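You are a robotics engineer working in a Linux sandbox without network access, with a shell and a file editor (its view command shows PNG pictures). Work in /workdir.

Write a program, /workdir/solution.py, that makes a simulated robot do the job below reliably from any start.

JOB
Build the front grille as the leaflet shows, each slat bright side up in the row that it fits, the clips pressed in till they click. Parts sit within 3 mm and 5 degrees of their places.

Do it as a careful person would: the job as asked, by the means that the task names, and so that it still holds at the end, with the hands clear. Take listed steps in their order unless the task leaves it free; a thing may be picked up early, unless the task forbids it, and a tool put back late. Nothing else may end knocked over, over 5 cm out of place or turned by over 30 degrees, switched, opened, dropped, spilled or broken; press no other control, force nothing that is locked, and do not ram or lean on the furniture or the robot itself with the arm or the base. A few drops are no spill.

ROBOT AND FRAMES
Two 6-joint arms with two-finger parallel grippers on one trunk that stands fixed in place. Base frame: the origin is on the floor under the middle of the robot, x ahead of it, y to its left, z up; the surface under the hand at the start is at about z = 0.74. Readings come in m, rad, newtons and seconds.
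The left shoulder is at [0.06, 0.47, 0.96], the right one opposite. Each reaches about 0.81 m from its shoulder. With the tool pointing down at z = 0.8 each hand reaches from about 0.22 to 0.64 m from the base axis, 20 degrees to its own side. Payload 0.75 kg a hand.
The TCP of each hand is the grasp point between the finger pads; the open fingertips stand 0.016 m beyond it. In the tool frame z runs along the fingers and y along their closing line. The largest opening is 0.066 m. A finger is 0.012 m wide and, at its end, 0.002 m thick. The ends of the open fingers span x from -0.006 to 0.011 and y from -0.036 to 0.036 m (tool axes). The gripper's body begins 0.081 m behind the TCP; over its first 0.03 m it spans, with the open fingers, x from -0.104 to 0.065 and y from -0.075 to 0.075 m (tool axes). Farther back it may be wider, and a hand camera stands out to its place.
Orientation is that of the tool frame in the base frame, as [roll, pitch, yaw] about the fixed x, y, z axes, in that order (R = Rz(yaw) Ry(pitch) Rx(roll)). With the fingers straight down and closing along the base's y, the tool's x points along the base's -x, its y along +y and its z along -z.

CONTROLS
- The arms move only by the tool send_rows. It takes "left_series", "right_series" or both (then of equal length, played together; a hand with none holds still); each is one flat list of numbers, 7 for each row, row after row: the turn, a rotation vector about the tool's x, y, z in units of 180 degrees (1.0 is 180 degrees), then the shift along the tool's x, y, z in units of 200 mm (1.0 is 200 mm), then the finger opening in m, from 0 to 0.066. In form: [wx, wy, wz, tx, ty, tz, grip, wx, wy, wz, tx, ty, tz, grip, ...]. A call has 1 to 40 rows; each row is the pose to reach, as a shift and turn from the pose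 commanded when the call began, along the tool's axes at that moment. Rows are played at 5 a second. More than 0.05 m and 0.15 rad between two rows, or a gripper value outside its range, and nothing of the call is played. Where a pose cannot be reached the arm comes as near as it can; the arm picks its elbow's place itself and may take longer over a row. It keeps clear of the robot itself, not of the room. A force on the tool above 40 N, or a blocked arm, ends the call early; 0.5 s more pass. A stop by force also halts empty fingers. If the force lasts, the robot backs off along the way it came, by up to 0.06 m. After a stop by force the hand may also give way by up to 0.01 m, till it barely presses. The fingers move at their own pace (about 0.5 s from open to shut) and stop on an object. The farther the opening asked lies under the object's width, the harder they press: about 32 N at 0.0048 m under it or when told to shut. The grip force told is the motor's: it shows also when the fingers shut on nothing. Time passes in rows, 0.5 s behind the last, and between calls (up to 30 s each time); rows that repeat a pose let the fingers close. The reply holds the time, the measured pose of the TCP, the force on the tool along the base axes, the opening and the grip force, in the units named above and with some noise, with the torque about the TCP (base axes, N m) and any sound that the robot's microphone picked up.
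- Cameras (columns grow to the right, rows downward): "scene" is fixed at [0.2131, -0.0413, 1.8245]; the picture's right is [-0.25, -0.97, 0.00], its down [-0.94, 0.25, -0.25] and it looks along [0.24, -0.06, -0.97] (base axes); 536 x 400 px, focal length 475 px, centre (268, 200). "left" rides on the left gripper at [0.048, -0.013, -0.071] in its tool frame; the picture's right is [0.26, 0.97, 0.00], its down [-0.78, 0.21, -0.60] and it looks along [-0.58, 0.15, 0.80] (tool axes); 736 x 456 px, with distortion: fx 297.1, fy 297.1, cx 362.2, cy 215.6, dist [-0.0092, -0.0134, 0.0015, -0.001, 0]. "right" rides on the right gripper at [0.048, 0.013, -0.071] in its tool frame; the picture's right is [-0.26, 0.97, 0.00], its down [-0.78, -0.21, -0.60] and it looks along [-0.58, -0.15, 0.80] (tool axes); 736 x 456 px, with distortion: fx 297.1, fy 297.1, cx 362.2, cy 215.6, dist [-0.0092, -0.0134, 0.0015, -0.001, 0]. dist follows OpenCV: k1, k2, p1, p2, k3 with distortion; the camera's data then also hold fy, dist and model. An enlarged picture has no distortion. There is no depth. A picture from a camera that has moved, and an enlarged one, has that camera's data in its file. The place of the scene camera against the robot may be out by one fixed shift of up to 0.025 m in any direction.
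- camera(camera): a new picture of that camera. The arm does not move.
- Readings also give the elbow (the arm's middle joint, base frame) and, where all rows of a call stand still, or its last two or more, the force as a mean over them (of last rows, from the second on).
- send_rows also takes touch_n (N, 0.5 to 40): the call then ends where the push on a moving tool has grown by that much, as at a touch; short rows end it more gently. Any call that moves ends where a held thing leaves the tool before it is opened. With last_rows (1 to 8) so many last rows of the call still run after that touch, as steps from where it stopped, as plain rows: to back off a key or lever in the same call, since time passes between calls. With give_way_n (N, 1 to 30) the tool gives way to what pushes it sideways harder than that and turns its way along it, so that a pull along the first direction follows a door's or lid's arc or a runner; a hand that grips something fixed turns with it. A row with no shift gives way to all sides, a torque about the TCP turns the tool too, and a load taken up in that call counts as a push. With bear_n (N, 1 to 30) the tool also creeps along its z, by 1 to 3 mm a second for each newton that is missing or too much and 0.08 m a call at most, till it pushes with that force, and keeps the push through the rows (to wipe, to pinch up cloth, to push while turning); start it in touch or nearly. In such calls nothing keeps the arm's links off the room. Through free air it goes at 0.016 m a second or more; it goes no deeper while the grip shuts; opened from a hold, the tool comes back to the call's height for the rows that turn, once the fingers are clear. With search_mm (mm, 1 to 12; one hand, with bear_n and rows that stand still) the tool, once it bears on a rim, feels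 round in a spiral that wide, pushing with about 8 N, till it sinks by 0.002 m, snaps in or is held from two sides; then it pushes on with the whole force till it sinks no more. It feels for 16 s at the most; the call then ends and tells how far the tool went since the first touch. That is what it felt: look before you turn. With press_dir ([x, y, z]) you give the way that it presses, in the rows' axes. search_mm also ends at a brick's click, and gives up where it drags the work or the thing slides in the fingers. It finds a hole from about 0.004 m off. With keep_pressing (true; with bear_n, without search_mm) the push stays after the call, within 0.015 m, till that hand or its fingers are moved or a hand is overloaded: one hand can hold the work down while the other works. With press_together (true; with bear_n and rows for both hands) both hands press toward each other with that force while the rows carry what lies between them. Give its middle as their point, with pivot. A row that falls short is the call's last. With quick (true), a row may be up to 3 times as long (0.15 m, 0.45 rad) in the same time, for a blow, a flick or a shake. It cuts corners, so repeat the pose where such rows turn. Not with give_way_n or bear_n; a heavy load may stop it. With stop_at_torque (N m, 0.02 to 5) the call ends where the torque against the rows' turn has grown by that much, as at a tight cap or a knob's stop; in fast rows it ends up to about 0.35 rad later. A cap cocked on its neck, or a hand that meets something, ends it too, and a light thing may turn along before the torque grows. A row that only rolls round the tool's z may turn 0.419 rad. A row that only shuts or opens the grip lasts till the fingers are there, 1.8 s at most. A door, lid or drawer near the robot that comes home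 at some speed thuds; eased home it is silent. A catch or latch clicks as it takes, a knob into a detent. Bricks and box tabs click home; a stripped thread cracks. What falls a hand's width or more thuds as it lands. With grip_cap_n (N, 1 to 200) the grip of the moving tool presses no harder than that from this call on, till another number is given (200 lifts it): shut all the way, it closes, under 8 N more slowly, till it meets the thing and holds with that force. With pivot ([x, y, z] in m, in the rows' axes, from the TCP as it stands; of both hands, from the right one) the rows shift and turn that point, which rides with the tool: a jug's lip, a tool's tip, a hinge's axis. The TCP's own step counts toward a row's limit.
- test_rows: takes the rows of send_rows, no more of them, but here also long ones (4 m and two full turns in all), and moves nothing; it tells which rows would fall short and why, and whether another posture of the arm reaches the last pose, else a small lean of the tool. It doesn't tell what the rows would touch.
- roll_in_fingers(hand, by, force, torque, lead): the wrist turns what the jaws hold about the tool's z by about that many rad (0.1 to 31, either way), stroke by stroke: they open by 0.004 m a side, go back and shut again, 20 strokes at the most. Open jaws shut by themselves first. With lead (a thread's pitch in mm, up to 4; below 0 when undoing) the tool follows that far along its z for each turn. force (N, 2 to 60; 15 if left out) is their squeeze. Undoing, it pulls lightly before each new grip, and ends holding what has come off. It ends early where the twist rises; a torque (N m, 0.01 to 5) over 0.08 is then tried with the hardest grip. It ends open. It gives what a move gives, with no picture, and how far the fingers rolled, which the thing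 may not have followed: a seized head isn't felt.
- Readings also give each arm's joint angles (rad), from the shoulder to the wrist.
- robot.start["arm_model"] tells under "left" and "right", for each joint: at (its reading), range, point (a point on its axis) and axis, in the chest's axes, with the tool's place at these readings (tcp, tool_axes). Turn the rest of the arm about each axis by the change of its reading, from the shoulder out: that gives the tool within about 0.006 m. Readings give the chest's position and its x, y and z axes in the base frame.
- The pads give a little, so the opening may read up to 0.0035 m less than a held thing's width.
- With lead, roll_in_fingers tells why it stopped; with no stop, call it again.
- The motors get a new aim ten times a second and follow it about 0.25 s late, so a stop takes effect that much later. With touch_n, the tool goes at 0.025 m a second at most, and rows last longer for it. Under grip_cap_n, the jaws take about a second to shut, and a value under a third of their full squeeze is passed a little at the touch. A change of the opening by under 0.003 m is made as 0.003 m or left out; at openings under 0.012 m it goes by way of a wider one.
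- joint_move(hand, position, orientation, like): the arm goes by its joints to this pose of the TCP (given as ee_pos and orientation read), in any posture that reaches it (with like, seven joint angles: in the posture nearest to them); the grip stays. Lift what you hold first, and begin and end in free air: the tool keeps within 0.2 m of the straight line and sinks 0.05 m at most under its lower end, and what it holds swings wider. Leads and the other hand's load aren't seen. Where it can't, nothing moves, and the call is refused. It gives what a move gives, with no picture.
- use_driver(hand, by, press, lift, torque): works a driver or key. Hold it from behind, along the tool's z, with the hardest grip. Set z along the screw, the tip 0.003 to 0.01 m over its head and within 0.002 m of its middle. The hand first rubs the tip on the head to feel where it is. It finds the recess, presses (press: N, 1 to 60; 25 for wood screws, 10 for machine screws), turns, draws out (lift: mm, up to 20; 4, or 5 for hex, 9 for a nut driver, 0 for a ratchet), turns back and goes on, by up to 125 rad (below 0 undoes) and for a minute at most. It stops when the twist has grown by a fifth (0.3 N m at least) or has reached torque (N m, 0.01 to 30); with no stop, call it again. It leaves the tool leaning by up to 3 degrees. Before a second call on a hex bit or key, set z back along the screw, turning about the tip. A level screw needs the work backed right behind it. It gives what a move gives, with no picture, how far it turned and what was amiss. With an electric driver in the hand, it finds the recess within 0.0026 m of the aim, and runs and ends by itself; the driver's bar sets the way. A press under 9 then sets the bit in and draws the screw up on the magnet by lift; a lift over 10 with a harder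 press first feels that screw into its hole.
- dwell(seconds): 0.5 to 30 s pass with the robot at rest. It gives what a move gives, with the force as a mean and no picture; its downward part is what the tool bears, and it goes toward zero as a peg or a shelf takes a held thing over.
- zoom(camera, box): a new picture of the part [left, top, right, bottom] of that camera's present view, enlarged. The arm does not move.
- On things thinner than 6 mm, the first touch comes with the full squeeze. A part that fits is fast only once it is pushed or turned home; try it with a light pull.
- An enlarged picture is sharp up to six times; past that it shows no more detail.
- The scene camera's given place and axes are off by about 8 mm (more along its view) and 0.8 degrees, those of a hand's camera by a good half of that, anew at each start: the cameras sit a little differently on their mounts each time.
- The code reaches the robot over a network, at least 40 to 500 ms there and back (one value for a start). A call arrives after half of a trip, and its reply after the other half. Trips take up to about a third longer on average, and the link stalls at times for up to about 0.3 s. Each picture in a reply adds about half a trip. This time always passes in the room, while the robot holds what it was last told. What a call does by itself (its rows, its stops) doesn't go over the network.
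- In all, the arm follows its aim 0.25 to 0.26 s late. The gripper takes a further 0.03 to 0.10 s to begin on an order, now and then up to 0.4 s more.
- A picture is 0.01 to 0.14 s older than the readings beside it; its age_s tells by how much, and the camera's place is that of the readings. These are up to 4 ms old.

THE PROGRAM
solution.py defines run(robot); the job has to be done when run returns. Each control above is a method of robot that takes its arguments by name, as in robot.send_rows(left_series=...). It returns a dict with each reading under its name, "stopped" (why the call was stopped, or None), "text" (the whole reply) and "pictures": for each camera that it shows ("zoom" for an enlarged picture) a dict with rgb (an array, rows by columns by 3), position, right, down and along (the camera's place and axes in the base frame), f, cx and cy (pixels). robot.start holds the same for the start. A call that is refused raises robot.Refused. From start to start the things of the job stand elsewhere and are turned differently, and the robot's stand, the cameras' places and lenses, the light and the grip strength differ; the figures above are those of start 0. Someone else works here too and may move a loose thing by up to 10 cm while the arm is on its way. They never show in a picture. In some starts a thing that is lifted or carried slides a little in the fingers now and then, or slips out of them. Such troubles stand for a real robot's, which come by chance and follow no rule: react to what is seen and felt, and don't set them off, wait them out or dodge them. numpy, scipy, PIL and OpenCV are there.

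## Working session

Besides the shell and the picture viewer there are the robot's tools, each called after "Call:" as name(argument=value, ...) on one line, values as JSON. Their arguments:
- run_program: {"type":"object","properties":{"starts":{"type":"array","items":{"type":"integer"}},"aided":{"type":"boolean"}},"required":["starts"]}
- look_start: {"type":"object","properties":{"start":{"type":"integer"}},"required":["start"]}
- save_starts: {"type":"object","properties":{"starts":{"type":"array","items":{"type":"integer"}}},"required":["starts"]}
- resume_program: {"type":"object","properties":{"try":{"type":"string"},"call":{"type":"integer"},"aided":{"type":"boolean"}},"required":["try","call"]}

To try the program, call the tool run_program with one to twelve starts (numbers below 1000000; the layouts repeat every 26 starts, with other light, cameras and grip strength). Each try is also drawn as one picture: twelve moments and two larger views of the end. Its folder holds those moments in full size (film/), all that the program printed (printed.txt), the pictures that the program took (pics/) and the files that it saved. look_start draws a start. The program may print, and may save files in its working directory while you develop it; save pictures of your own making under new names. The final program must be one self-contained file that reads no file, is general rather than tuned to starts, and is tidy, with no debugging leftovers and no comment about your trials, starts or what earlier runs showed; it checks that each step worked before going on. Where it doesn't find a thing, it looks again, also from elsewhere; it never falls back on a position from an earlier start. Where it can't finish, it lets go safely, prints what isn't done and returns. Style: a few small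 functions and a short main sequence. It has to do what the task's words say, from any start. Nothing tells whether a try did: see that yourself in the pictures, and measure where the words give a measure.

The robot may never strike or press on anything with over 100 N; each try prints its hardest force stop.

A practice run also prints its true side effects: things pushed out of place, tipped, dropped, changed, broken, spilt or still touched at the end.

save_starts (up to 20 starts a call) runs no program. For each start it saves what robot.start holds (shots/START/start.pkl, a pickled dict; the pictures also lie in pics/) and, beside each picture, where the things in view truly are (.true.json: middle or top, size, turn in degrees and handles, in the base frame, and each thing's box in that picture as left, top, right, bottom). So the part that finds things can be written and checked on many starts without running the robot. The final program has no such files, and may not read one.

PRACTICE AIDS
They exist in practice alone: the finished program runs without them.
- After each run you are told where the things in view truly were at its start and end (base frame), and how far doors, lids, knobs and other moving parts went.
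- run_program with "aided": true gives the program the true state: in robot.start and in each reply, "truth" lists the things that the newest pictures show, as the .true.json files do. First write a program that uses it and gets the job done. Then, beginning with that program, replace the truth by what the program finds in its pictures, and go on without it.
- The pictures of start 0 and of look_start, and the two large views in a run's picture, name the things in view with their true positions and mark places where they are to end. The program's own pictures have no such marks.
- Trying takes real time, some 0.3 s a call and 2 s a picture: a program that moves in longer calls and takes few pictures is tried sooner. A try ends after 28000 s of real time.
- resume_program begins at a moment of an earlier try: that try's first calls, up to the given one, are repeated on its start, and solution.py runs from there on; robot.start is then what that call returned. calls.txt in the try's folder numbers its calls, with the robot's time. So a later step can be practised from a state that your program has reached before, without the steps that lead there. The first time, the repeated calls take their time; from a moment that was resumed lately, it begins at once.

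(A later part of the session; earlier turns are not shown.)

```bash
cd /workdir && cat src/d_calibrate.py src/f_bench.py
```

```text
# ---------------------------------------------------------------- calibration

FRAME_OUTLINE = np.array([[191.5, 99.5], [-191.5, 99.5], [-148, -99.5], [148, -99.5]]) / 1000
FRAME_HEIGHT, FLOOR = 0.029, 0.004
CELL = np.array([0.009715, 0.00865])
FIRST_CELL = -CELL / [2, 3]
GAZE = pose(turn=-0.26 * Y)


def frame_edges(view, T):
    return silhouette(view, T, [prism(FRAME_OUTLINE, 0, FRAME_HEIGHT)])


def nearest_cell(points):
    """The honeycomb's lattice vectors nearest to the given ones."""
    row = np.round(points[..., 1] / CELL[1])
    column = np.round(points[..., 0] / CELL[0] - row / 2) + row / 2
    return np.stack([column, row], axis=-1) * CELL


def find_cells(view, frame, threshold):
    """The middles of the honeycomb's cells in the frame's axes, as the view's pose has them."""
    pixel, half, corner = 0.0005, 12, np.array([-0.2, -0.12])
    patch = grid([-half * pixel] * 2, [(half + 0.5) * pixel] * 2, 0, pixel)[..., :2]
    sides = np.abs((patch - nearest_cell(patch)) @ circle(1, 6).T).max(axis=2)
    cell = cv2.GaussianBlur(np.float32(np.clip((sides - 0.0039) / pixel, 0, 1)), (0, 0), 1.2)
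    floor = view.sample(np.log(view.light + 8), view.project(apply(frame, grid(corner, -corner, FLOOR, pixel))))
    score = cv2.matchTemplate(cv2.GaussianBlur(np.nan_to_num(floor), (0, 0), 0.7), cell, cv2.TM_CCOEFF_NORMED)
    peaks = (score == cv2.dilate(score, np.ones((11, 11)))) & (score > threshold) & (score < 0.999)
    v, u = np.array(np.nonzero(peaks[1:-1, 1:-1])) + 1
    before, after = np.c_[score[v, u - 1], score[v - 1, u]], np.c_[score[v, u + 1], score[v + 1, u]]
    fine = 0.5 * (after - before) / (2 * score[v, u, None] - before - after + 1e-9)
    return corner + (np.c_[u, v] + fine + half) * pixel


def link_cells(cells):
    """The largest patch of neighbouring cells, and where each lies in an exact lattice."""
    steps = nearest_cell(circle(CELL[0], 6))
    gaps, neighbours = cKDTree(cells).query(cells[:, None] + steps)
    best, left = {}, set(range(len(cells)))
    while len(left) > len(best):
        queue = [left.pop()]
        patch = {queue[0]: np.zeros(2)}
        for i in queue:
            for step, gap, j in zip(steps, gaps[i], neighbours[i]):
                if gap < 0.0022 and j in left:
                    left.remove(j)
                    queue.append(j)
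                    patch[j] = patch[i] + step
        best = max(best, patch, key=len)
    seen, exact = cells[list(best)], np.array(list(best.values()))
    return seen, exact + nearest_cell((seen - exact).mean(axis=0) - FIRST_CELL) + FIRST_CELL


def aim_by_honeycomb(view, frame):
    """Corrects the view's pose, up to whole cells; tells whether that worked."""
    def on_floor(cells):
        return apply(frame, np.insert(cells, 2, FLOOR, axis=1))

    def misses(step):
        view.T = stepped(start, step)
        return (view.project(on_floor(exact)) - pixels).ravel()

    for threshold in (0.45, 0.65, 0.7):
        cells = find_cells(view, frame, threshold)
        if len(cells) < 50:
            return False
        seen, exact = link_cells(cells)
        start, pixels = view.T, view.project(on_floor(seen))
        step = least_squares(misses, np.zeros(6), loss="soft_l1", f_scale=0.3, x_scale=0.01).x
        miss = np.median(np.abs(misses(step)))
    return len(seen) >= 50 and miss < 0.15


def fit_arm(arm, views, level_weight):
    """Fits the joint offsets, the base and the camera's mount to the measured camera poses."""
    spread = np.r_[[0.1] * 6, 0.03, 0.03, 0.01, 0.02, 0.02, 0.04, [0.02] * 6]
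    weights = np.r_[level_weight, level_weight, 1, 0.25, 0.25, 0.25] / 0.0002

    def misses(x):
        offsets, base, step = (x * spread).reshape(3, 6)
        arm.offsets, arm.mount = offsets, stepped(arm.given_mount, step)
        arm.base = stepped(pose(arm.shoulder), base) @ pose(-arm.shoulder)
        return np.array([step_to(arm.tool(view.q) @ arm.mount, view.T) * weights for view in views])

    x = least_squares(lambda x: np.r_[misses(x).ravel(), x], np.zeros(18), loss="soft_l1", f_scale=2).x
    return np.abs(misses(x)).max(axis=1)


def finger_edges(view, _):
    """The straight edges of both fingertips that the hand's camera sees against the table."""
    corners = np.array([[7.5, 0, 15.7], [-1.5, 0, 15.7], [-17.8, 4.5, -30], [13.5, 13.25, -10], [8.3, 2.1, 15.7]])
    a = corners / 1000 + (view.width / 2 - 0.0001) * Y
    b = a * [1, -1, 1]
    return [*a[[1, 2, 4]], *b[[0, 1, 3]]], [*a[[0, 1, 3]], *b[[1, 2, 4]]]


def viewpoints(arm, frame, count, rng):
    """Well spread arm postures from which the hand's camera sees the honeycomb."""
    postures = []
    for _ in range(1500):
        tilt, spin = rng.uniform(-0.65, 0.65, 2), rng.uniform(-np.pi, np.pi)
        middle = apply(frame, [rng.uniform(-0.05, 0.05), 0, 0])
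        gaze = pose(middle, [*tilt, 0]) @ pose(rng.uniform(0.2, 0.28) * Z, spin * Z) @ DOWN
        T = gaze @ inv(GAZE) @ pose(-arm.mount[:3, 3])
        q = arm.solve(T)
        if q is not None and norm(tilt) < 0.65 and abs(q[5]) < 2.4 and 0.29 < T[0, 3] < 0.55 and T[2, 3] > TABLE + 0.11:
            postures.append(q)
    if len(postures) < count:
        raise Trouble(f"the {arm.side} hand cannot look at the frame")
    postures = np.array(postures)
    scaled = postures / postures.std(axis=0)
    chosen = [0]
    while len(chosen) < count:
        chosen.append(cKDTree(scaled[chosen]).query(scaled)[0].argmax())
    return sorted(postures[chosen], key=lambda q: q[5])


def count_cells(arm, views, frame):
    """Shifts the views by whole cells till they agree with each other and with the frame's outline."""
    def contrast(shift):
        T, total = pose(frame[:3, :2] @ shift) @ frame, 0
        for view, (points, ways) in zip(views, outlines):
            rise = find_edges(view, view.light, apply(T, points), ways @ T[:3, :3].T, 1)[2]
            total += np.clip(rise - 15, 0, 25).sum()
        return total

    misses = [step_to(view.T, arm.tool(view.q) @ arm.mount)[:3] @ frame[:3, :2] for view in views]
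    for view, miss in zip(views, misses):
        view.T = pose(frame[:3, :2] @ nearest_cell(miss - misses[0] + nearest_cell(misses[0]))) @ view.T
    outlines = [along(*frame_edges(view, frame), 0.01) for view in views]
    shifts = np.unique(nearest_cell(grid([-0.06] * 2, [0.06] * 2, 0, 0.004)).reshape(-1, 2), axis=0)
    shift = max(shifts, key=contrast)
    for view in views:
        view.T = pose(-frame[:3, :2] @ shift) @ view.T


def watch_honeycomb(arm, frame):
    """Views of the honeycomb from many postures, each with its camera's pose worked out."""
    views = []
    for q in viewpoints(arm, frame, 11, np.random.default_rng(0)):
        arm.follow(arm.swing(arm.goal, q) + [q])
        view = arm.look()
        if aim_by_honeycomb(view, frame):
            views.append(view)
    return views


def calibrate(arm, views, frame):
    """Makes the true pose of the arm's camera known against the frame."""
    fit_arm(arm, views, 0)
    for view in views:
        view.hide(view.T @ inv(arm.mount), finger_solids(view.width))
    count_cells(arm, views, frame)
    misses = fit_arm(arm, views, 1)
    LOG('calibrated', arm.side, len(views), misses.round(1))
    return np.median(misses) < 4


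def find_fingers(arm):
    """Makes the fingers' true place known against the hand's camera."""
    spot = pose([0.42, 1.3 * arm.shoulder[1], TABLE + 0.14]) @ DOWN
    arm.follow(arm.swing(arm.goal, arm.solve(spot)))
    views = []
    for width in (0.04, OPEN):
        arm.set_grip(width)
        views.append(arm.look((184, 90, 552, 318)))
        views[-1].T = arm.mount
    fingers, share = fit_outline(np.eye(4), views, finger_edges, lambda view: view.light,
                                 [0.001] * 3 + [0.004, 0.004, 0.05], (20, 8, 3, 3), 0.001)
    LOG('fingers', round(share, 2), mm(step_to(np.eye(4), fingers)))
    if share > 0.5:
        arm.tip, arm.mount = fingers, inv(fingers) @ arm.mount
# ---------------------------------------------------------------- moving about

LIFT = 0.07
FRAME_BODY = Body([prism(FRAME_OUTLINE, 0, FRAME_HEIGHT)])
TABLE_TOP = Body([box([-1, -2, 0], [2, 2, TABLE])])
PLATFORM = Body([box([-1, -2, 0], [0.19, 2, 0.9])])
SLAT_GAZES = [pose(-0.055 * X), pose(0.055 * X)]
WIDE_GAZES = [pose(0.04 * Y) @ turned(X, -8), pose(-0.04 * Y) @ turned(X, 8)]
CLIP_GAZES = [turned(X, 17), turned(Y, -17), turned(X, -17)]
HAND_BOXES = np.array([[[-20, -76, -98], [20, 76, -70]], [[-40, -30, -200], [32, 30, -88]],
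                       [[18, -26, -92], [65, 26, -68]], [[-118, -27, -137], [-38, 27, -92]]]) / 1000


@functools.lru_cache(maxsize=None)
def hand_body(width):
    return Body(finger_solids(width) + [box(*corners) for corners in HAND_BOXES])


def carried(arm, T):
    """The hand at T and what it holds, each with its pose."""
    return [(hand_body(round(arm.width, 3)), T)] + ([(arm.load.body, T @ arm.held)] if arm.load else [])


def gaps(bodies, things):
    return np.array([min(gap(*body, *thing) for body in bodies) for thing in things])


class Bench:
    """Both arms, the cameras, and the things on the table, each a body with its pose."""

    def __init__(self, robot):
        self.robot, self.things = robot, {}
        self.arms = [Arm(robot, side) for side in ("left", "right")]
        self.scene_pose = camera_pose(robot.start["pictures"]["scene"])
        self.frame = None
        for arm in self.arms:
            arm.jump(arm.parked)

    def other(self, arm):
        return self.arms[arm is self.arms[0]]

    def walls(self):
        """What a hand in transit has to keep clear of: everything low counts as a raised table."""
        leaflet = [self.things["leaflet"]] if "leaflet" in self.things else []
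        return [(TABLE_TOP, pose(0.04 * Z)), (PLATFORM, np.eye(4))] + leaflet

    def travel(self, arm, q):
        """Takes the arm to q, by a higher and nearer way where the straight one is not free."""
        if arm.lost:
            arm.jump(arm.goal)
        things, ends = self.walls() + carried(self.other(arm), self.other(arm).tool()), [arm.tool(arm.goal), arm.tool(q)]
        needed = np.min([gaps(carried(arm, T), things) for T in ends], axis=0).clip(max=0.025) - 0.002
        best = -0.012, None
        for rise, back in ((0, 0), (0.04, 0.01), (0.08, 0.04), (0.14, 0.02), (0.06, 0.1), (0.14, 0.1), (0.2, 0.15)):
            vias = [arm.solve(pose(rise * Z + back * unit((arm.shoulder - T[:3, 3]) * [1, 1, 0])) @ T) for T in ends]
            stops = [arm.goal] + [via for via in vias if via is not None and rise] + [q]
            path = [row for a, b in zip(stops, stops[1:]) for row in arm.swing(a, b)]
            spare = min((gaps(carried(arm, arm.tool(row)), things) - needed).min() for row in path)
            best = max(best, (spare, path), key=lambda option: option[0])
            if spare >= 0:
                break
        if rise: LOG('travel', arm.side, rise, back, round(best[0], 4))
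        if best[1] is None:
            raise Trouble(f"there is no free way for the {arm.side} arm")
        if not arm.follow(best[1]):
            raise Trouble(f"the {arm.side} arm was stopped: {arm.reply['stopped']}")

    def park(self, *arms):
        for arm in arms:
            if norm(arm.goal - arm.parked) > 0.01:
                self.travel(arm, arm.parked)

    def look_at(self, T, spins, distance, shifts):
        """Views of T from above, one for each shift of the gaze in T's axes; the hand leans if it must."""
        point, level = T[:3, 3], pose(turn=yaw_of(T) * Z)
        arms = sorted((arm for arm in self.arms if not arm.load), key=lambda arm: norm(arm.shoulder - point))
        for lean, arm in itertools.product(np.arange(0, 0.8, 0.07), arms):
            above, options = pose(point, lean * unit(np.cross(point - arm.shoulder, Z))) @ level, []
            for spin in spins:
                gazes = [above @ shift @ turned(Z, spin) @ pose(distance * Z) @ DOWN for shift in shifts]
                path = [arm.solve(gaze @ inv(GAZE) @ pose(-arm.mount[:3, 3])) for gaze in gazes]
                if all(q is not None for q in path):
                    options.append(path)
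            for path in sorted(options, key=lambda path: abs(path[0][5] - arm.goal[5])):
                if gaps([(hand_body(OPEN), arm.tool(q)) for q in path], self.walls()).min() > 0.012:
                    return self.look_along(arm, path)
        LOG('cannot look at', point)
        return []

    def look_along(self, arm, path):
        self.park(self.other(arm))
        arm.grip, views = OPEN, []
        for q in path:
            self.travel(arm, q)
            arm.send([arm.aim])
            views.append(arm.look())
            views[-1].hide(views[-1].T @ inv(arm.mount), finger_solids(arm.width))
        return views

    def look_across(self, T, distance, shifts):
        """Views in which T's x axis runs across the picture."""
        return self.look_at(T, (90, -90), distance, shifts)

    def look_around(self, point):
        """Close views of a point from three sides."""
        outward = min((point - arm.shoulder for arm in self.arms), key=norm)
        return self.look_at(axes_along(point, outward * [1, 1, 0]), range(0, 360, 45), 0.17, CLIP_GAZES)

    def overview(self):
        """The scene camera's whole view, put together from four enlarged quarters."""
        self.park(*self.arms)
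        height, width = (size // 2 for size in self.robot.start["pictures"]["scene"]["rgb"].shape[:2])
        quarters = [self.robot.zoom(camera="scene", box=[x, y, x + width, y + height])["pictures"]["zoom"]
                    for y in (0, height) for x in (0, width)]
        a, b, c, d = (quarter["rgb"] for quarter in quarters)
        return View(dict(quarters[0], rgb=np.vstack([np.hstack([a, b]), np.hstack([c, d])])), self.scene_pose)

    def sightings(self):
        """The scene camera's view and then, for as long as more are asked for, the hands' views."""
        view = self.overview()
        self.note_things(view)
        for y in (None, 0):
            for view in [view] if y is None else self.look_across(pose([0.48, y, TABLE]), 0.33, [np.eye(4)]):
                view.hide(self.frame, FRAME_BODY.solids, 1)
                yield view

    def note_things(self, view):
        """Notes where the larger things stand that a hand may meet."""
        frame, share = spot_frame(view, [0.01, 0.01, 0, 0, 0, 0.05])
        if share > 0.5 and norm(step_to(self.frame, frame) * [1, 1, 0, 0, 0, 0.15]) > 0.005:
            LOG('frame moved', mm(step_to(self.frame, frame)))
            self.frame = frame
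        found = {"stand": (spot_stand(view), STAND_SOLIDS), "leaflet": (spot_leaflet(view, self.frame), [LEAFLET_SOLID]),
                 "rest": (spot_rest(view), [prism(bar, 0, 0.012) for bar in REST_BARS])}
        LOG('things', round(share, 2), mm(step_to(self.frame, frame)[[0, 1, 5]]), np.round([v[0][0] for v in found.values()], 2))
        self.things = {name: (Body(solids), T) for name, ((score, T), solids) in found.items() if score > 0.15}

    def set_up(self):
        """Ties the scene camera and both arms to the frame."""
        for _ in range(3):
            scene = self.overview()
            seen, _ = spot_frame(scene, [0.01, 0.01, 0.03, 0.01, 0.01, 0.05])
            self.frame = frame = pose([*seen[:2, 3], TABLE], yaw_of(seen) * Z)
            self.scene_pose = scene.T = frame @ inv(seen) @ scene.T
            self.note_things(scene)
            views = []
            for arm in self.arms:
                views.append(watch_honeycomb(arm, frame))
                self.park(arm)
            self.note_things(self.overview())
            if self.frame is frame and all(len(v) >= 7 and calibrate(arm, v, frame) for arm, v in zip(self.arms, views)):
                for arm in self.arms:
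                    find_fingers(arm)
                return
            self.arms = [Arm(self.robot, arm.side) for arm in self.arms]
            for arm in self.arms:
                arm.jump(arm.parked)
        raise Trouble("the arms could not be calibrated on the frame")
```

```bash
cd /workdir && cat src/e_parts.py
```

```text
# ---------------------------------------------------------------- finding things

SLAT_LENGTHS = [0.330, 0.318, 0.306, 0.294, 0.282]
SURROUND_OUTER = np.array([[186, 95], [-186, 95], [-145, -95], [145, -95]]) / 1000
SURROUND_INNER = np.array([[155, 75], [-155, 75], [-123, -75], [123, -75]]) / 1000
SURROUND_HEIGHT = 0.015
RAILS = [np.r_[SURROUND_OUTER[[k - 1, k]], SURROUND_INNER[[k, k - 1]]] for k in range(4)]
CLIP_SOLIDS = [prism(circle(0.009), 0, 0.01), prism(circle(0.003, 8), -0.026, 0)]
POSTS = 0.055 * np.outer([-1.5, -0.5, 0.5, 1.5], X)
STAND_SOLIDS = [prism(rectangle(0.103, 0.024), 0, 0.005)] + [prism(rectangle(0.0083, 0.0083), 0, 0.034) + p for p in POSTS]
REST_BARS = [rectangle(0.007, 0.095) + [x, 0] for x in (-0.085, 0.085)]
LEAFLET_SOLID = np.array([[x, y, z] for x, z in ((0, 0), (0.193, 0), (0.085, 0.275)) for y in (-0.21, 0.21)])


def spot(view, image, height, cell, polygons, yaws, area=AREA):
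    """The score and the pose on the table of the best match for a shape at this height."""
    score, T = next(best_matches(view, image, area, TABLE + height, cell, polygons, yaws, 0.012))
    return score, raised(T, -height)


def spot_frame(view, spread):
    _, T = spot(view, greyness(view), FRAME_HEIGHT / 2, 0.004, [FRAME_OUTLINE], range(0, 360, 3))
    return fit_outline(T, [view], frame_edges, lambda view: view.warmth + view.light / 2, spread, (14, 6, 3, 3))


def spot_stand(view):
    image = np.clip(4 * yellowness(view) - 1.6, 0, 1)
    score, T = spot(view, image, 0.005, 0.002, [STAND_SOLIDS[0][:4, :2]], range(0, 180, 3))
    return score, fit_outline(T, [view], lambda view, T: silhouette(view, T, STAND_SOLIDS), lambda view: -view.warmth,
                              [0.003, 0.003, 0, 0, 0, 0.03], (5, 3, 2), 0.002)[0]


def spot_rest(view):
    image = np.clip(np.nan_to_num(view.warmth) / usual(view, view.warmth) - 1, 0, 0.3) / 0.3
    return spot(view, image * (yellowness(view) < 0.55), 0.012, 0.002, REST_BARS, range(0, 180, 3))


def spot_leaflet(view, frame):
    """The leaflet's front edge beyond the frame, with table before it and paper behind it."""
    pale = np.clip(1.6 - 2 * yellowness(view) / usual(view, yellowness(view)), 0, 1)
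    image, options = pale - narrow(view, pale, 0.05), []
    for yaw in range(-40, 41, 2):
        spots = apply(pose([0.72, 0, TABLE]) @ turned(Z, yaw), grid([-0.3, -0.7], [0.3, 0.7], 0, 0.004))
        strips = cv2.blur(np.nan_to_num(view.sample(image, view.project(spots))), (5, 105))
        rise = np.roll(strips, -3, axis=1) - np.roll(strips, 3, axis=1)
        score = (rise - spots[..., 0] + 0.7) * (abs(spots[..., :2] - [0.74, frame[1, 3]]) < [0.12, 0.25]).all(axis=2)
        options.append((score.max(), pose(spots.reshape(-1, 3)[score.argmax()]) @ turned(Z, yaw)))
    return max(options, key=lambda option: option[0])


def spot_surround(view):
    return spot(view, narrow(view, greyness(view), 0.07), SURROUND_HEIGHT, 0.004, RAILS, range(0, 360, 3))


def spot_slats(view, area=AREA):
    """Rough poses and lengths of the grey bars in a view."""
    image, steps, found = narrow(view, greyness(view), 0.05), np.arange(-0.25, 0.25, 0.001), []
    for score, T in best_matches(view, image, area, TABLE + 0.024, 0.002, [rectangle(0.13, 0.004)],
                                 np.arange(0, 180, 1.5), 0.012):
        if score < 0.4:
            return found
        lines = apply(T, np.outer(steps, X) + 0.003 * np.outer([-1, 0, 1], Y)[:, None])
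        bare = steps[~(view.sample(image, view.project(lines)).max(axis=0) > 0.5)]
        start, end = bare[bare < 0].max(initial=-1), bare[bare >= 0].min(initial=1)
        if 0.2 < end - start < 0.4:
            found.append((T @ pose((start + end) / 2 * X), end - start))


def spot_clips(view):
    """Rough places of small black things, the likeliest first."""
    image = narrow(view, np.nan_to_num(blackness(view), nan=1), 0.04)
    matches = best_matches(view, image, AREA, TABLE + 0.02, 0.002, [circle(0.007)], [0], 0.014)
    return [T[:3, 3] for score, T in itertools.islice(matches, 6) if score > 0.45]


def slat_end(view, T, width):
    """The end of a bar that runs along T's x axis, and how well it stands out."""
    def mean(x, y, long, wide):
        blurred = cv2.blur(colour, (round(long / cell) | 1, round(wide / cell) | 1))
        return np.roll(blurred, (-round(y / cell), -round(x / cell)), (0, 1))[margin:-margin, margin:-margin]

    cell, margin = 0.0004, 34
    spots = apply(T, grid([0.1, -0.02], [0.2, 0.02], 0, cell))
    colour = view.sample(np.dstack([0.4 * view.light, view.warmth]), view.project(spots))
    colour = np.where(np.isnan(colour), np.nan_to_num(colour).mean(axis=(0, 1)), colour)
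    inside = mean(-0.007, 0, 0.01, width - 0.001)
    left, right = (norm(inside - mean(-0.007, side * (width / 2 + 0.0012), 0.01, 0.002), axis=2) for side in (1, -1))
    edge = norm(mean(-0.0008, 0, 0.0012, width - 0.002) - mean(0.0008, 0, 0.0012, width - 0.002), axis=2)
    score = np.cbrt(left * right * edge)
    return spots[margin:-margin, margin:-margin].reshape(-1, 3)[score.argmax()], score.max()


def measure_slat(views, T):
    """The pose and the nominal length of the slat whose top is near T; None if the views show none."""
    def shine(across):
        line = apply(T, np.outer(np.linspace(-0.1, 0.1, 20), X) + across * Y)
        return np.nanmedian([view.sample(view.light, view.project(line)[None]) for view in views])

    for _ in range(2):
        found = {width: [[slat_end(view, T @ turned(Z, way), width) for view in views] for way in (180, 0)]
                 for width in (0.01, 0.016)}
        scores = {width: np.array([[score for _, score in end] for end in ends]) for width, ends in found.items()}
        width = max(scores, key=lambda width: scores[width].sum())
        start, end = (triangulate(views, [point for point, _ in end]) for end in found[width])
        T, seen = axes_along((start + end) / 2, end - start), norm(end - start) + 0.004
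    length = min(SLAT_LENGTHS, key=lambda length: abs(length - seen))
    eye = np.mean([view.T[:3, 3] for view in views], axis=0)
    roll = 0 if width == 0.01 else 90 * np.sign(shine(-0.006) - shine(0.006))
    LOG('slat', mm(seen), roll, np.round(shine(0)), scores[0.01].round().ravel(), scores[0.016].round().ravel(), mm(T[2, 3] - TABLE), mm(T[2, 0]))
    if abs(seen - length) > 0.004 or scores[width].min() < 5:
        return None
    T[:3, 3] = eye + (T[:3, 3] - eye) * length / seen
    return T @ pose((width - 0.026) / 2 * Z) @ turned(X, roll), length


def surround_edges(*_):
    outer, inner = (np.insert(corners, 2, SURROUND_HEIGHT, axis=1) for corners in (SURROUND_OUTER[::-1], SURROUND_INNER))
    return np.r_[outer, inner], np.r_[np.roll(outer, -1, axis=0), np.roll(inner, -1, axis=0)]


def clip_edges(view, T):
    return silhouette(view, T, [CLIP_SOLIDS[0], CLIP_SOLIDS[1] * [1, 1, 0.8] - 0.005 * Z])


def measure_clips(views, near):
    """The poses of the clips around a point, the nearest first."""
    def black(points, radius):
        sizes = [1 + int(2 * radius * view.f / norm(view.T[:3, 3] - near)) for view in views]
        shades = np.nan_to_num([view.sample(cv2.blur(image, (size, size)), view.project(points))
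                                for view, image, size in zip(views, images, sizes)])
        return (shades.min(axis=0) + shades.mean(axis=0)) / 2

    images = [np.nan_to_num(blackness(view), nan=0.4) for view in views]
    spots = np.vstack([grid(near[:2] - 0.045, near[:2] + 0.045, TABLE + z, 0.0015) for z in np.arange(0.008, 0.044, 0.002)])
    scores, clips = black(spots, 0.007), []
    while scores.max() > 0.6:
        head = spots.reshape(-1, 3)[scores.argmax()]
        guess, tilt = pose(head - 0.005 * Z), 0.01
        if head[2] < TABLE + 0.028:
            guesses = [pose(head) @ turned(Z, yaw) @ turned(Y, 80) @ pose(-0.005 * Z) for yaw in range(0, 360, 5)]
            shanks = np.array([apply(T, np.outer(np.linspace(-0.024, -0.004, 9), Z)) for T in guesses])
            guess, tilt = guesses[black(shanks, 0.002).mean(axis=1).argmax()], 0.15
        T, share = fit_outline(guess, views, clip_edges if tilt > 0.1 else lambda view, T: silhouette(view, T, CLIP_SOLIDS[:1]),
                               lambda view: view.rgb[..., 0], [0.003, 0.003, 0.003, tilt, tilt, 0], (8, 4, 3, 3), 0.0015)
        LOG('clip', round(scores.max(), 2), round(share, 2), mm(T[:3, 3] - [0, 0, TABLE]), T[:3, 2].round(2))
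        if share > 0.5:
            clips.append(axes_along(T[:3, 3], -T[:3, 2]) @ turned(Y, -90) if tilt > 0.1 else pose(T[:3, 3]))
        scores[norm(spots[..., :2] - head[:2], axis=-1) < 0.016] = 0
    return sorted(clips, key=lambda T: norm(T[:2, 3] - near[:2]))
```

```bash
cd /workdir && cat src/g_plan.py src/h_hands.py
```

```text
# ---------------------------------------------------------------- planning grasps

TIP = np.array([0.0034, 0, 0.0157])
Grasp = collections.namedtuple("Grasp", "pose width cost")
Hold = collections.namedtuple("Hold", "arm grasp twin opening cost")


class Part:
    """A kind of part: its body, its grasps, and the turns after which it looks the same."""

    def __init__(self, solids, spins, entry, slack, taps):
        self.body, self.grasps = Body(solids), []
        self.twins = [turned(Z, spin) for spin in spins]
        self.entry, self.slack, self.taps = entry, slack, np.insert(taps, 2, 0, axis=1) / 1000

    def add_grasps(self, spot, width, beyond, leans, cost):
        """Grasps that close along the spot's y axis, the fingertips reaching beyond it."""
        for lean in sorted({*leans, *np.negative(leans)}):
            self.grasps.append(Grasp(spot @ turned(Y, lean) @ DOWN @ pose(beyond * Z - TIP), width, cost))


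def slat_part(length):
    part = Part([box([-length / 2, -0.005, -0.008], [length / 2, 0.005, 0.008])], (0, 180), 0.016, 0.004,
                [[0, 0], [2, 0], [-2, 0], [4.5, 0], [-4.5, 0], [0, 2], [0, -2], [7, 0], [-7, 0]])
    for x in (0, 0.035, -0.035, 0.07, -0.07):
        part.add_grasps(pose(x * X), 0.01, 0.005, (0, 12, 24, 33), 900 * x * x)
        for roll in (90, -90):
            part.add_grasps(pose(x * X) @ turned(X, roll), 0.016, 0.0028, (0, 12, 24), 900 * x * x)
    return part


def surround_part():
    part = Part([prism(rail, 0, SURROUND_HEIGHT) for rail in RAILS], (0,), 0.005, 0.004,
                [[0, 0], *circle(1.8, 4), *circle(4, 6), [7, 0], [-7, 0]])
    for x, y, spin in itertools.product((0, 0.035, -0.035), (0.085, -0.085), (0, 180)):
        part.add_grasps(pose([x, y, 0.0095]) @ turned(Z, spin), 0.02, 0.0025, (0, 12, 24, 33), 4000 * x * x)
    return part


def clip_part():
    part = Part(CLIP_SOLIDS, range(0, 360, 15), 0.028, 0.014, [[0, 0], *circle(2.5, 5), *circle(4.5, 7)])
    for lean in (0, 12, 24, 33):
        part.add_grasps(pose((0.002 + 0.005 * np.sin(np.radians(lean))) * Z), 0.017, 0, [lean], 0)
    part.add_grasps(pose(0.005 * Z), 0.017, 0.004, (42, 53, 65, 77, 90, 103, 113, 122), 1)
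    part.add_grasps(pose(0.005 * Z), 0.017, 0.0015, (53, 65, 77, 90, 103), 8)
    part.add_grasps(pose(-0.013 * Z), 0.006, 0.0045, (77, 90, 103, 113, 122), 0)
    part.add_grasps(pose(-0.019 * Z), 0.006, 0.003, (45, 60, 68, 90, 103, 113, 122), 3)
    return part


def tightness(least_gap):
    return (max(0, 0.004 - least_gap) / 0.0015) ** 2


def holds(arms, part, T, things, spares):
    """The best way for each arm to have each grasp on a part that lies at T."""
    found = []
    for arm, grasp in itertools.product(arms, part.grasps):
        options = []
        for twin in part.twins:
            tool = T @ twin @ grasp.pose
            ends = [arm.solve(raised(tool, height)) if tool[2, 2] < -0.6 else None for height in (-0.005, LIFT)]
            if all(q is not None for q in ends):
                strain = 8 * (1 + tool[2, 2]) + 5 * max(0, 0.9 - ends[1][2]) + 0.1 * ends[0][5] ** 2
                options.append((grasp.cost + strain, twin, tool))
        best = Hold(arm, grasp, None, None, 40)
        for cost, twin, tool in sorted(options, key=lambda option: option[0]):
            for spare in spares:
                extra, opening = 400 * (spares[0] - spare), round(grasp.width + spare, 3)
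                if cost + extra < best.cost:
                    least = gaps([(hand_body(opening), tool)], things + [(TABLE_TOP, pose(-0.002 * Z))]).min()
                    best = min(best, Hold(arm, grasp, twin, opening, cost + extra + tightness(least)), key=lambda h: h.cost)
        if best.twin is not None:
            found.append(best)
    return found


def meeting(bench, part, giver, taker):
    """Where one hand can pass the part to the other: the cost, the part's pose and the taker's twin."""
    options = []
    for twin in part.twins:
        a, b = giver.grasp.pose, twin @ taker.grasp.pose
        if -0.75 < a[:3, 2] @ b[:3, 2] < 0.6:
            options.append((2 * abs(a[:3, 1] @ b[:3, 1]), twin, b))
    best = 20, None, None
    for cost, twin, b in sorted(options, key=lambda option: option[0]):
        if cost >= best[0]:
            break
        cost += tightness(gap(hand_body(round(giver.grasp.width + 0.008, 3)), a,
                              hand_body(round(taker.grasp.width + 0.012, 3)), b) - 0.001)
        leftward = unit(b[:3, 2] - a[:3, 2]) * np.sign(giver.arm.shoulder[1])
        middle, up = pose((a[:3, 3] + b[:3, 3]) / 2), -unit(a[:3, 2] + b[:3, 2])
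        middle[:3, :3] = np.c_[np.cross(leftward, up), leftward, up]
        for pitch, roll, x, y in itertools.product((-15, -45), (0, 20, -20), (0.42, 0.48), (0, 0.08, -0.08)):
            T = pose([x, y, TABLE + 0.18]) @ turned(Y, pitch) @ turned(X, roll) @ inv(middle)
            tools = [(arm, T @ tool @ pose(-back * Z)) for arm, tool in ((giver.arm, a), (taker.arm, b)) for back in (0, 0.06)]
            if cost < best[0] and all(arm.solve(tool) is not None for arm, tool in tools):
                if gaps([(part.body, T)] + [(hand_body(0.03), tool) for _, tool in tools], bench.walls()).min() > 0.02:
                    best = cost, T, twin
    return best


def plan(bench, part, takes, puts):
    """The cheapest chain of holds that leads from a take to a put, and the meetings between them."""
    def offer(cost, chain, meetings):
        put = ends.get((chain[-1].arm, id(chain[-1].grasp)))
        heapq.heappush(queue, (cost + min(put.cost if put else np.inf, 8 + least), next(order), cost, chain, meetings))

    ends, least = {(put.arm, id(put.grasp)): put for put in puts}, min((put.cost for put in puts), default=np.inf)
    queue, order, reached = [], itertools.count(), set()
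    for take in takes:
        offer(take.cost, [take], [])
    while queue and queue[0][0] < 70:
        total, _, cost, chain, meetings = heapq.heappop(queue)
        key = chain[-1].arm, id(chain[-1].grasp)
        if key in reached:
            continue
        if len(meetings) < len(chain) - 1:
            extra, T, twin = meeting(bench, part, *chain[-2:])
            if T is not None:
                offer(cost + extra, chain[:-1] + [chain[-1]._replace(twin=twin)], meetings + [T])
        elif key in ends and cost + ends[key].cost <= total:
            return total, chain + [ends[key]], meetings
        else:
            reached.add(key)
            for grasp in part.grasps:
                offer(cost + 8 + grasp.cost, chain + [Hold(bench.other(key[0]), grasp, None, None, 0)], meetings)
    return np.inf, None, None
# ---------------------------------------------------------------- handling parts

def close_on(arm, part, T, grasp):
    """Shuts the fingers on the part at T; the pads centre it, the rest stays as it was."""
    arm.set_grip(0)
    shift = step_to(inv(grasp.pose), inv(arm.tool()) @ T)
    LOG('closed', arm.side, mm(arm.width), mm(grasp.width), mm(shift))
    if not -0.0035 < arm.width - grasp.width < 0.002:
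        arm.set_grip(min(OPEN, max(arm.width, grasp.width) + 0.008))
        return False
    arm.load, arm.held, arm.grasp = part, stepped(inv(grasp.pose), shift * [1, 0, 1, 0, 1, 0]), grasp
    return True


def let_go(arm):
    arm.load = None
    arm.set_grip(arm.grasp.width + 0.009)


def check_grip(arm):
    if arm.width < arm.grasp.width - 0.0035:
        arm.load = None
        raise Trouble("the part slipped out of the fingers")


def lifts_stand(bench, arm):
    """Whether the hand's camera sees the clip stand off the table."""
    if "stand" not in bench.things:
        return False
    view, T = arm.look(), bench.things["stand"][1]
    spots = apply(T, grid([-0.1, -0.02], [0.101, 0.021], 0.005, 0.004))
    yellow = np.float32((yellowness(view) > 0.55) & (view.light > 30))
    down, up = (np.nan_to_num(view.sample(yellow, view.project(spots + lift * Z))).mean() for lift in (0, LIFT))
    LOG('stand', round(down, 2), round(up, 2))
    return up > 0.5 * down + 0.15


def pick(bench, part, T, take):
    arm, tool = take.arm, T @ take.twin @ take.grasp.pose
    bench.park(bench.other(arm))
    bench.travel(arm, arm.solve(raised(tool, LIFT)))
    arm.set_grip(take.opening)
    arm.settle(raised(tool, 0.022), tool)
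    arm.slide(tool, 0.005)
    held = arm.make_good() < 0.004 and close_on(arm, part, T @ take.twin, take.grasp)
    arm.slide(raised(tool, LIFT), 0.008)
    if not held:
        raise Trouble("the fingers did not get hold of the part")
    check_grip(arm)
    if part.body.radius < 0.05 and lifts_stand(bench, arm):
        arm.slide(tool, 0.005)
        let_go(arm)
        arm.slide(raised(tool, LIFT), 0.008)
        raise Trouble("the stand came up with the clip")
    return arm


def hand_over(bench, giver, T, hold):
    part, taker = giver.load, hold.arm
    bench.park(taker)
    bench.travel(giver, giver.solve(T @ inv(giver.held)))
    giver.send([giver.aim] * 2)
    check_grip(giver)
    tool = giver.tool() @ giver.held @ hold.twin @ hold.grasp.pose
    taker.set_grip(hold.grasp.width + 0.012)
    bench.travel(taker, taker.solve(tool @ pose(-0.06 * Z)))
    taker.settle(tool @ pose(-0.022 * Z), tool)
    taker.slide(tool, 0.005)
    missing, before = taker.make_good(), giver.tool()
    giver.take(taker.reply)
    LOG('giver moved', mm(step_to(before, giver.tool())))
    held = missing < 0.004 and close_on(taker, part, giver.tool() @ giver.held @ hold.twin, hold.grasp)
    leaver = giver if held else taker
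    if held:
        let_go(giver)
    leaver.slide(leaver.tool(leaver.goal) @ pose(-0.05 * Z), 0.008)
    bench.park(leaver)
    if not held:
        raise Trouble("the other hand did not get hold of the part")
    return taker


def lower(arm, tool, height):
    """Lowers the held part toward tool, step by step till it is blocked; returns what is missing."""
    for height in np.linspace(height, -0.006, 2 + round(height / 0.006)):
        arm.slide(raised(tool, height), 0.003)
        check_grip(arm)
        missing = step_to(tool, arm.tool())[:3]
        if missing[2] - height > 0.007:
            break
    LOG('lowered', mm(height), mm(missing), arm.reply[arm.side + '_wrist_force'])
    return missing


def insert(bench, arm, T):
    """Lowers the held part to T, trying beside it if it lands on an edge; lets go once it is in."""
    part = arm.load
    bench.travel(arm, arm.solve(raised(T @ inv(arm.held), LIFT)))
    check_grip(arm)
    PEEK(arm)
    for tap in part.taps:
        tool = T @ pose(tap) @ inv(arm.held)
        arm.settle(raised(tool, part.entry + 0.006), tool)
        check_grip(arm)
        missing = lower(arm, tool, part.entry - 0.004)
        if missing[2] < part.slack and norm(missing[:2]) < 0.006:
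            let_go(arm)
            break
    arm.slide(raised(tool, LIFT), 0.008)
    if arm.load:
        raise Trouble("the part does not go into its place")


def carry(bench, part, T, things, chain, meetings, target):
    arm = pick(bench, part, T, chain[0])
    for place, hold in zip(meetings, chain[1:]):
        arm = hand_over(bench, arm, place, hold)
    insert(bench, arm, target @ chain[-1].twin)


def set_down(bench, arm):
    """Lays what the hand holds on the nearest bare spot of the table."""
    things = [*bench.things.values(), (FRAME_BODY, bench.frame), (PLATFORM, np.eye(4))]
    spots = grid([0.36, -0.64], [0.62, 0.66], TABLE, 0.04).reshape(-1, 3)
    lean = np.degrees(np.arctan2(arm.held[2, 0], abs(arm.held[0, 0]) + 1e-9)) * np.sign(arm.held[0, 0])
    for spot in spots[np.argsort(norm(spots - arm.tool()[:3, 3], axis=1))]:
        for yaw in range(0, 360, 30):
            tool = pose(spot) @ turned(Z, yaw) @ DOWN @ turned(Y, np.clip(lean, -33, 33))
            tool = raised(tool, TABLE + 0.001 - min(apply(T, body.points)[:, 2].min() for body, T in carried(arm, tool)))
            above = arm.solve(raised(tool, LIFT))
            if above is not None and arm.solve(tool) is not None and gaps(carried(arm, tool), things).min() > 0.03:
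                bench.travel(arm, above)
                arm.slide(tool, 0.008)
                let_go(arm)
                arm.slide(raised(tool, LIFT), 0.008)
                return
    raise Trouble("there is no bare spot to lay the part on")


def press(bench, T):
    """Presses the head of the clip at T with shut fingertips; tells whether it clicked."""
    finger = Part(CLIP_SOLIDS, range(0, 360, 15), 0, 0, [[0, 0]])
    finger.add_grasps(pose(0.01 * Z), 0, 0, (0, 12, 24, 33), 0)
    hold = min(holds(bench.arms, finger, T, [], [0]), key=lambda hold: hold.cost)
    arm, tool = hold.arm, T @ hold.twin @ hold.grasp.pose
    bench.park(bench.other(arm))
    bench.travel(arm, arm.solve(raised(tool, 0.04)))
    arm.set_grip(0)
    arm.settle(raised(tool, 0.022), tool)
    clicks = arm.clicks
    for depth in np.arange(0.002, 0.06, 0.004):
        arm.slide(raised(tool, -depth), 0.004)
        sunk, force = tool[2, 3] - arm.tool()[2, 3], arm.reply[arm.side + "_wrist_force"]
        if arm.clicks > clicks or arm.lost or norm(force) > 37 or sunk > 0.006:
            break
    LOG('press', mm(depth), mm(step_to(tool, arm.tool())[:3]), force, arm.clicks - clicks)
    arm.slide(raised(tool, LIFT), 0.008)
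    return arm.clicks > clicks
```

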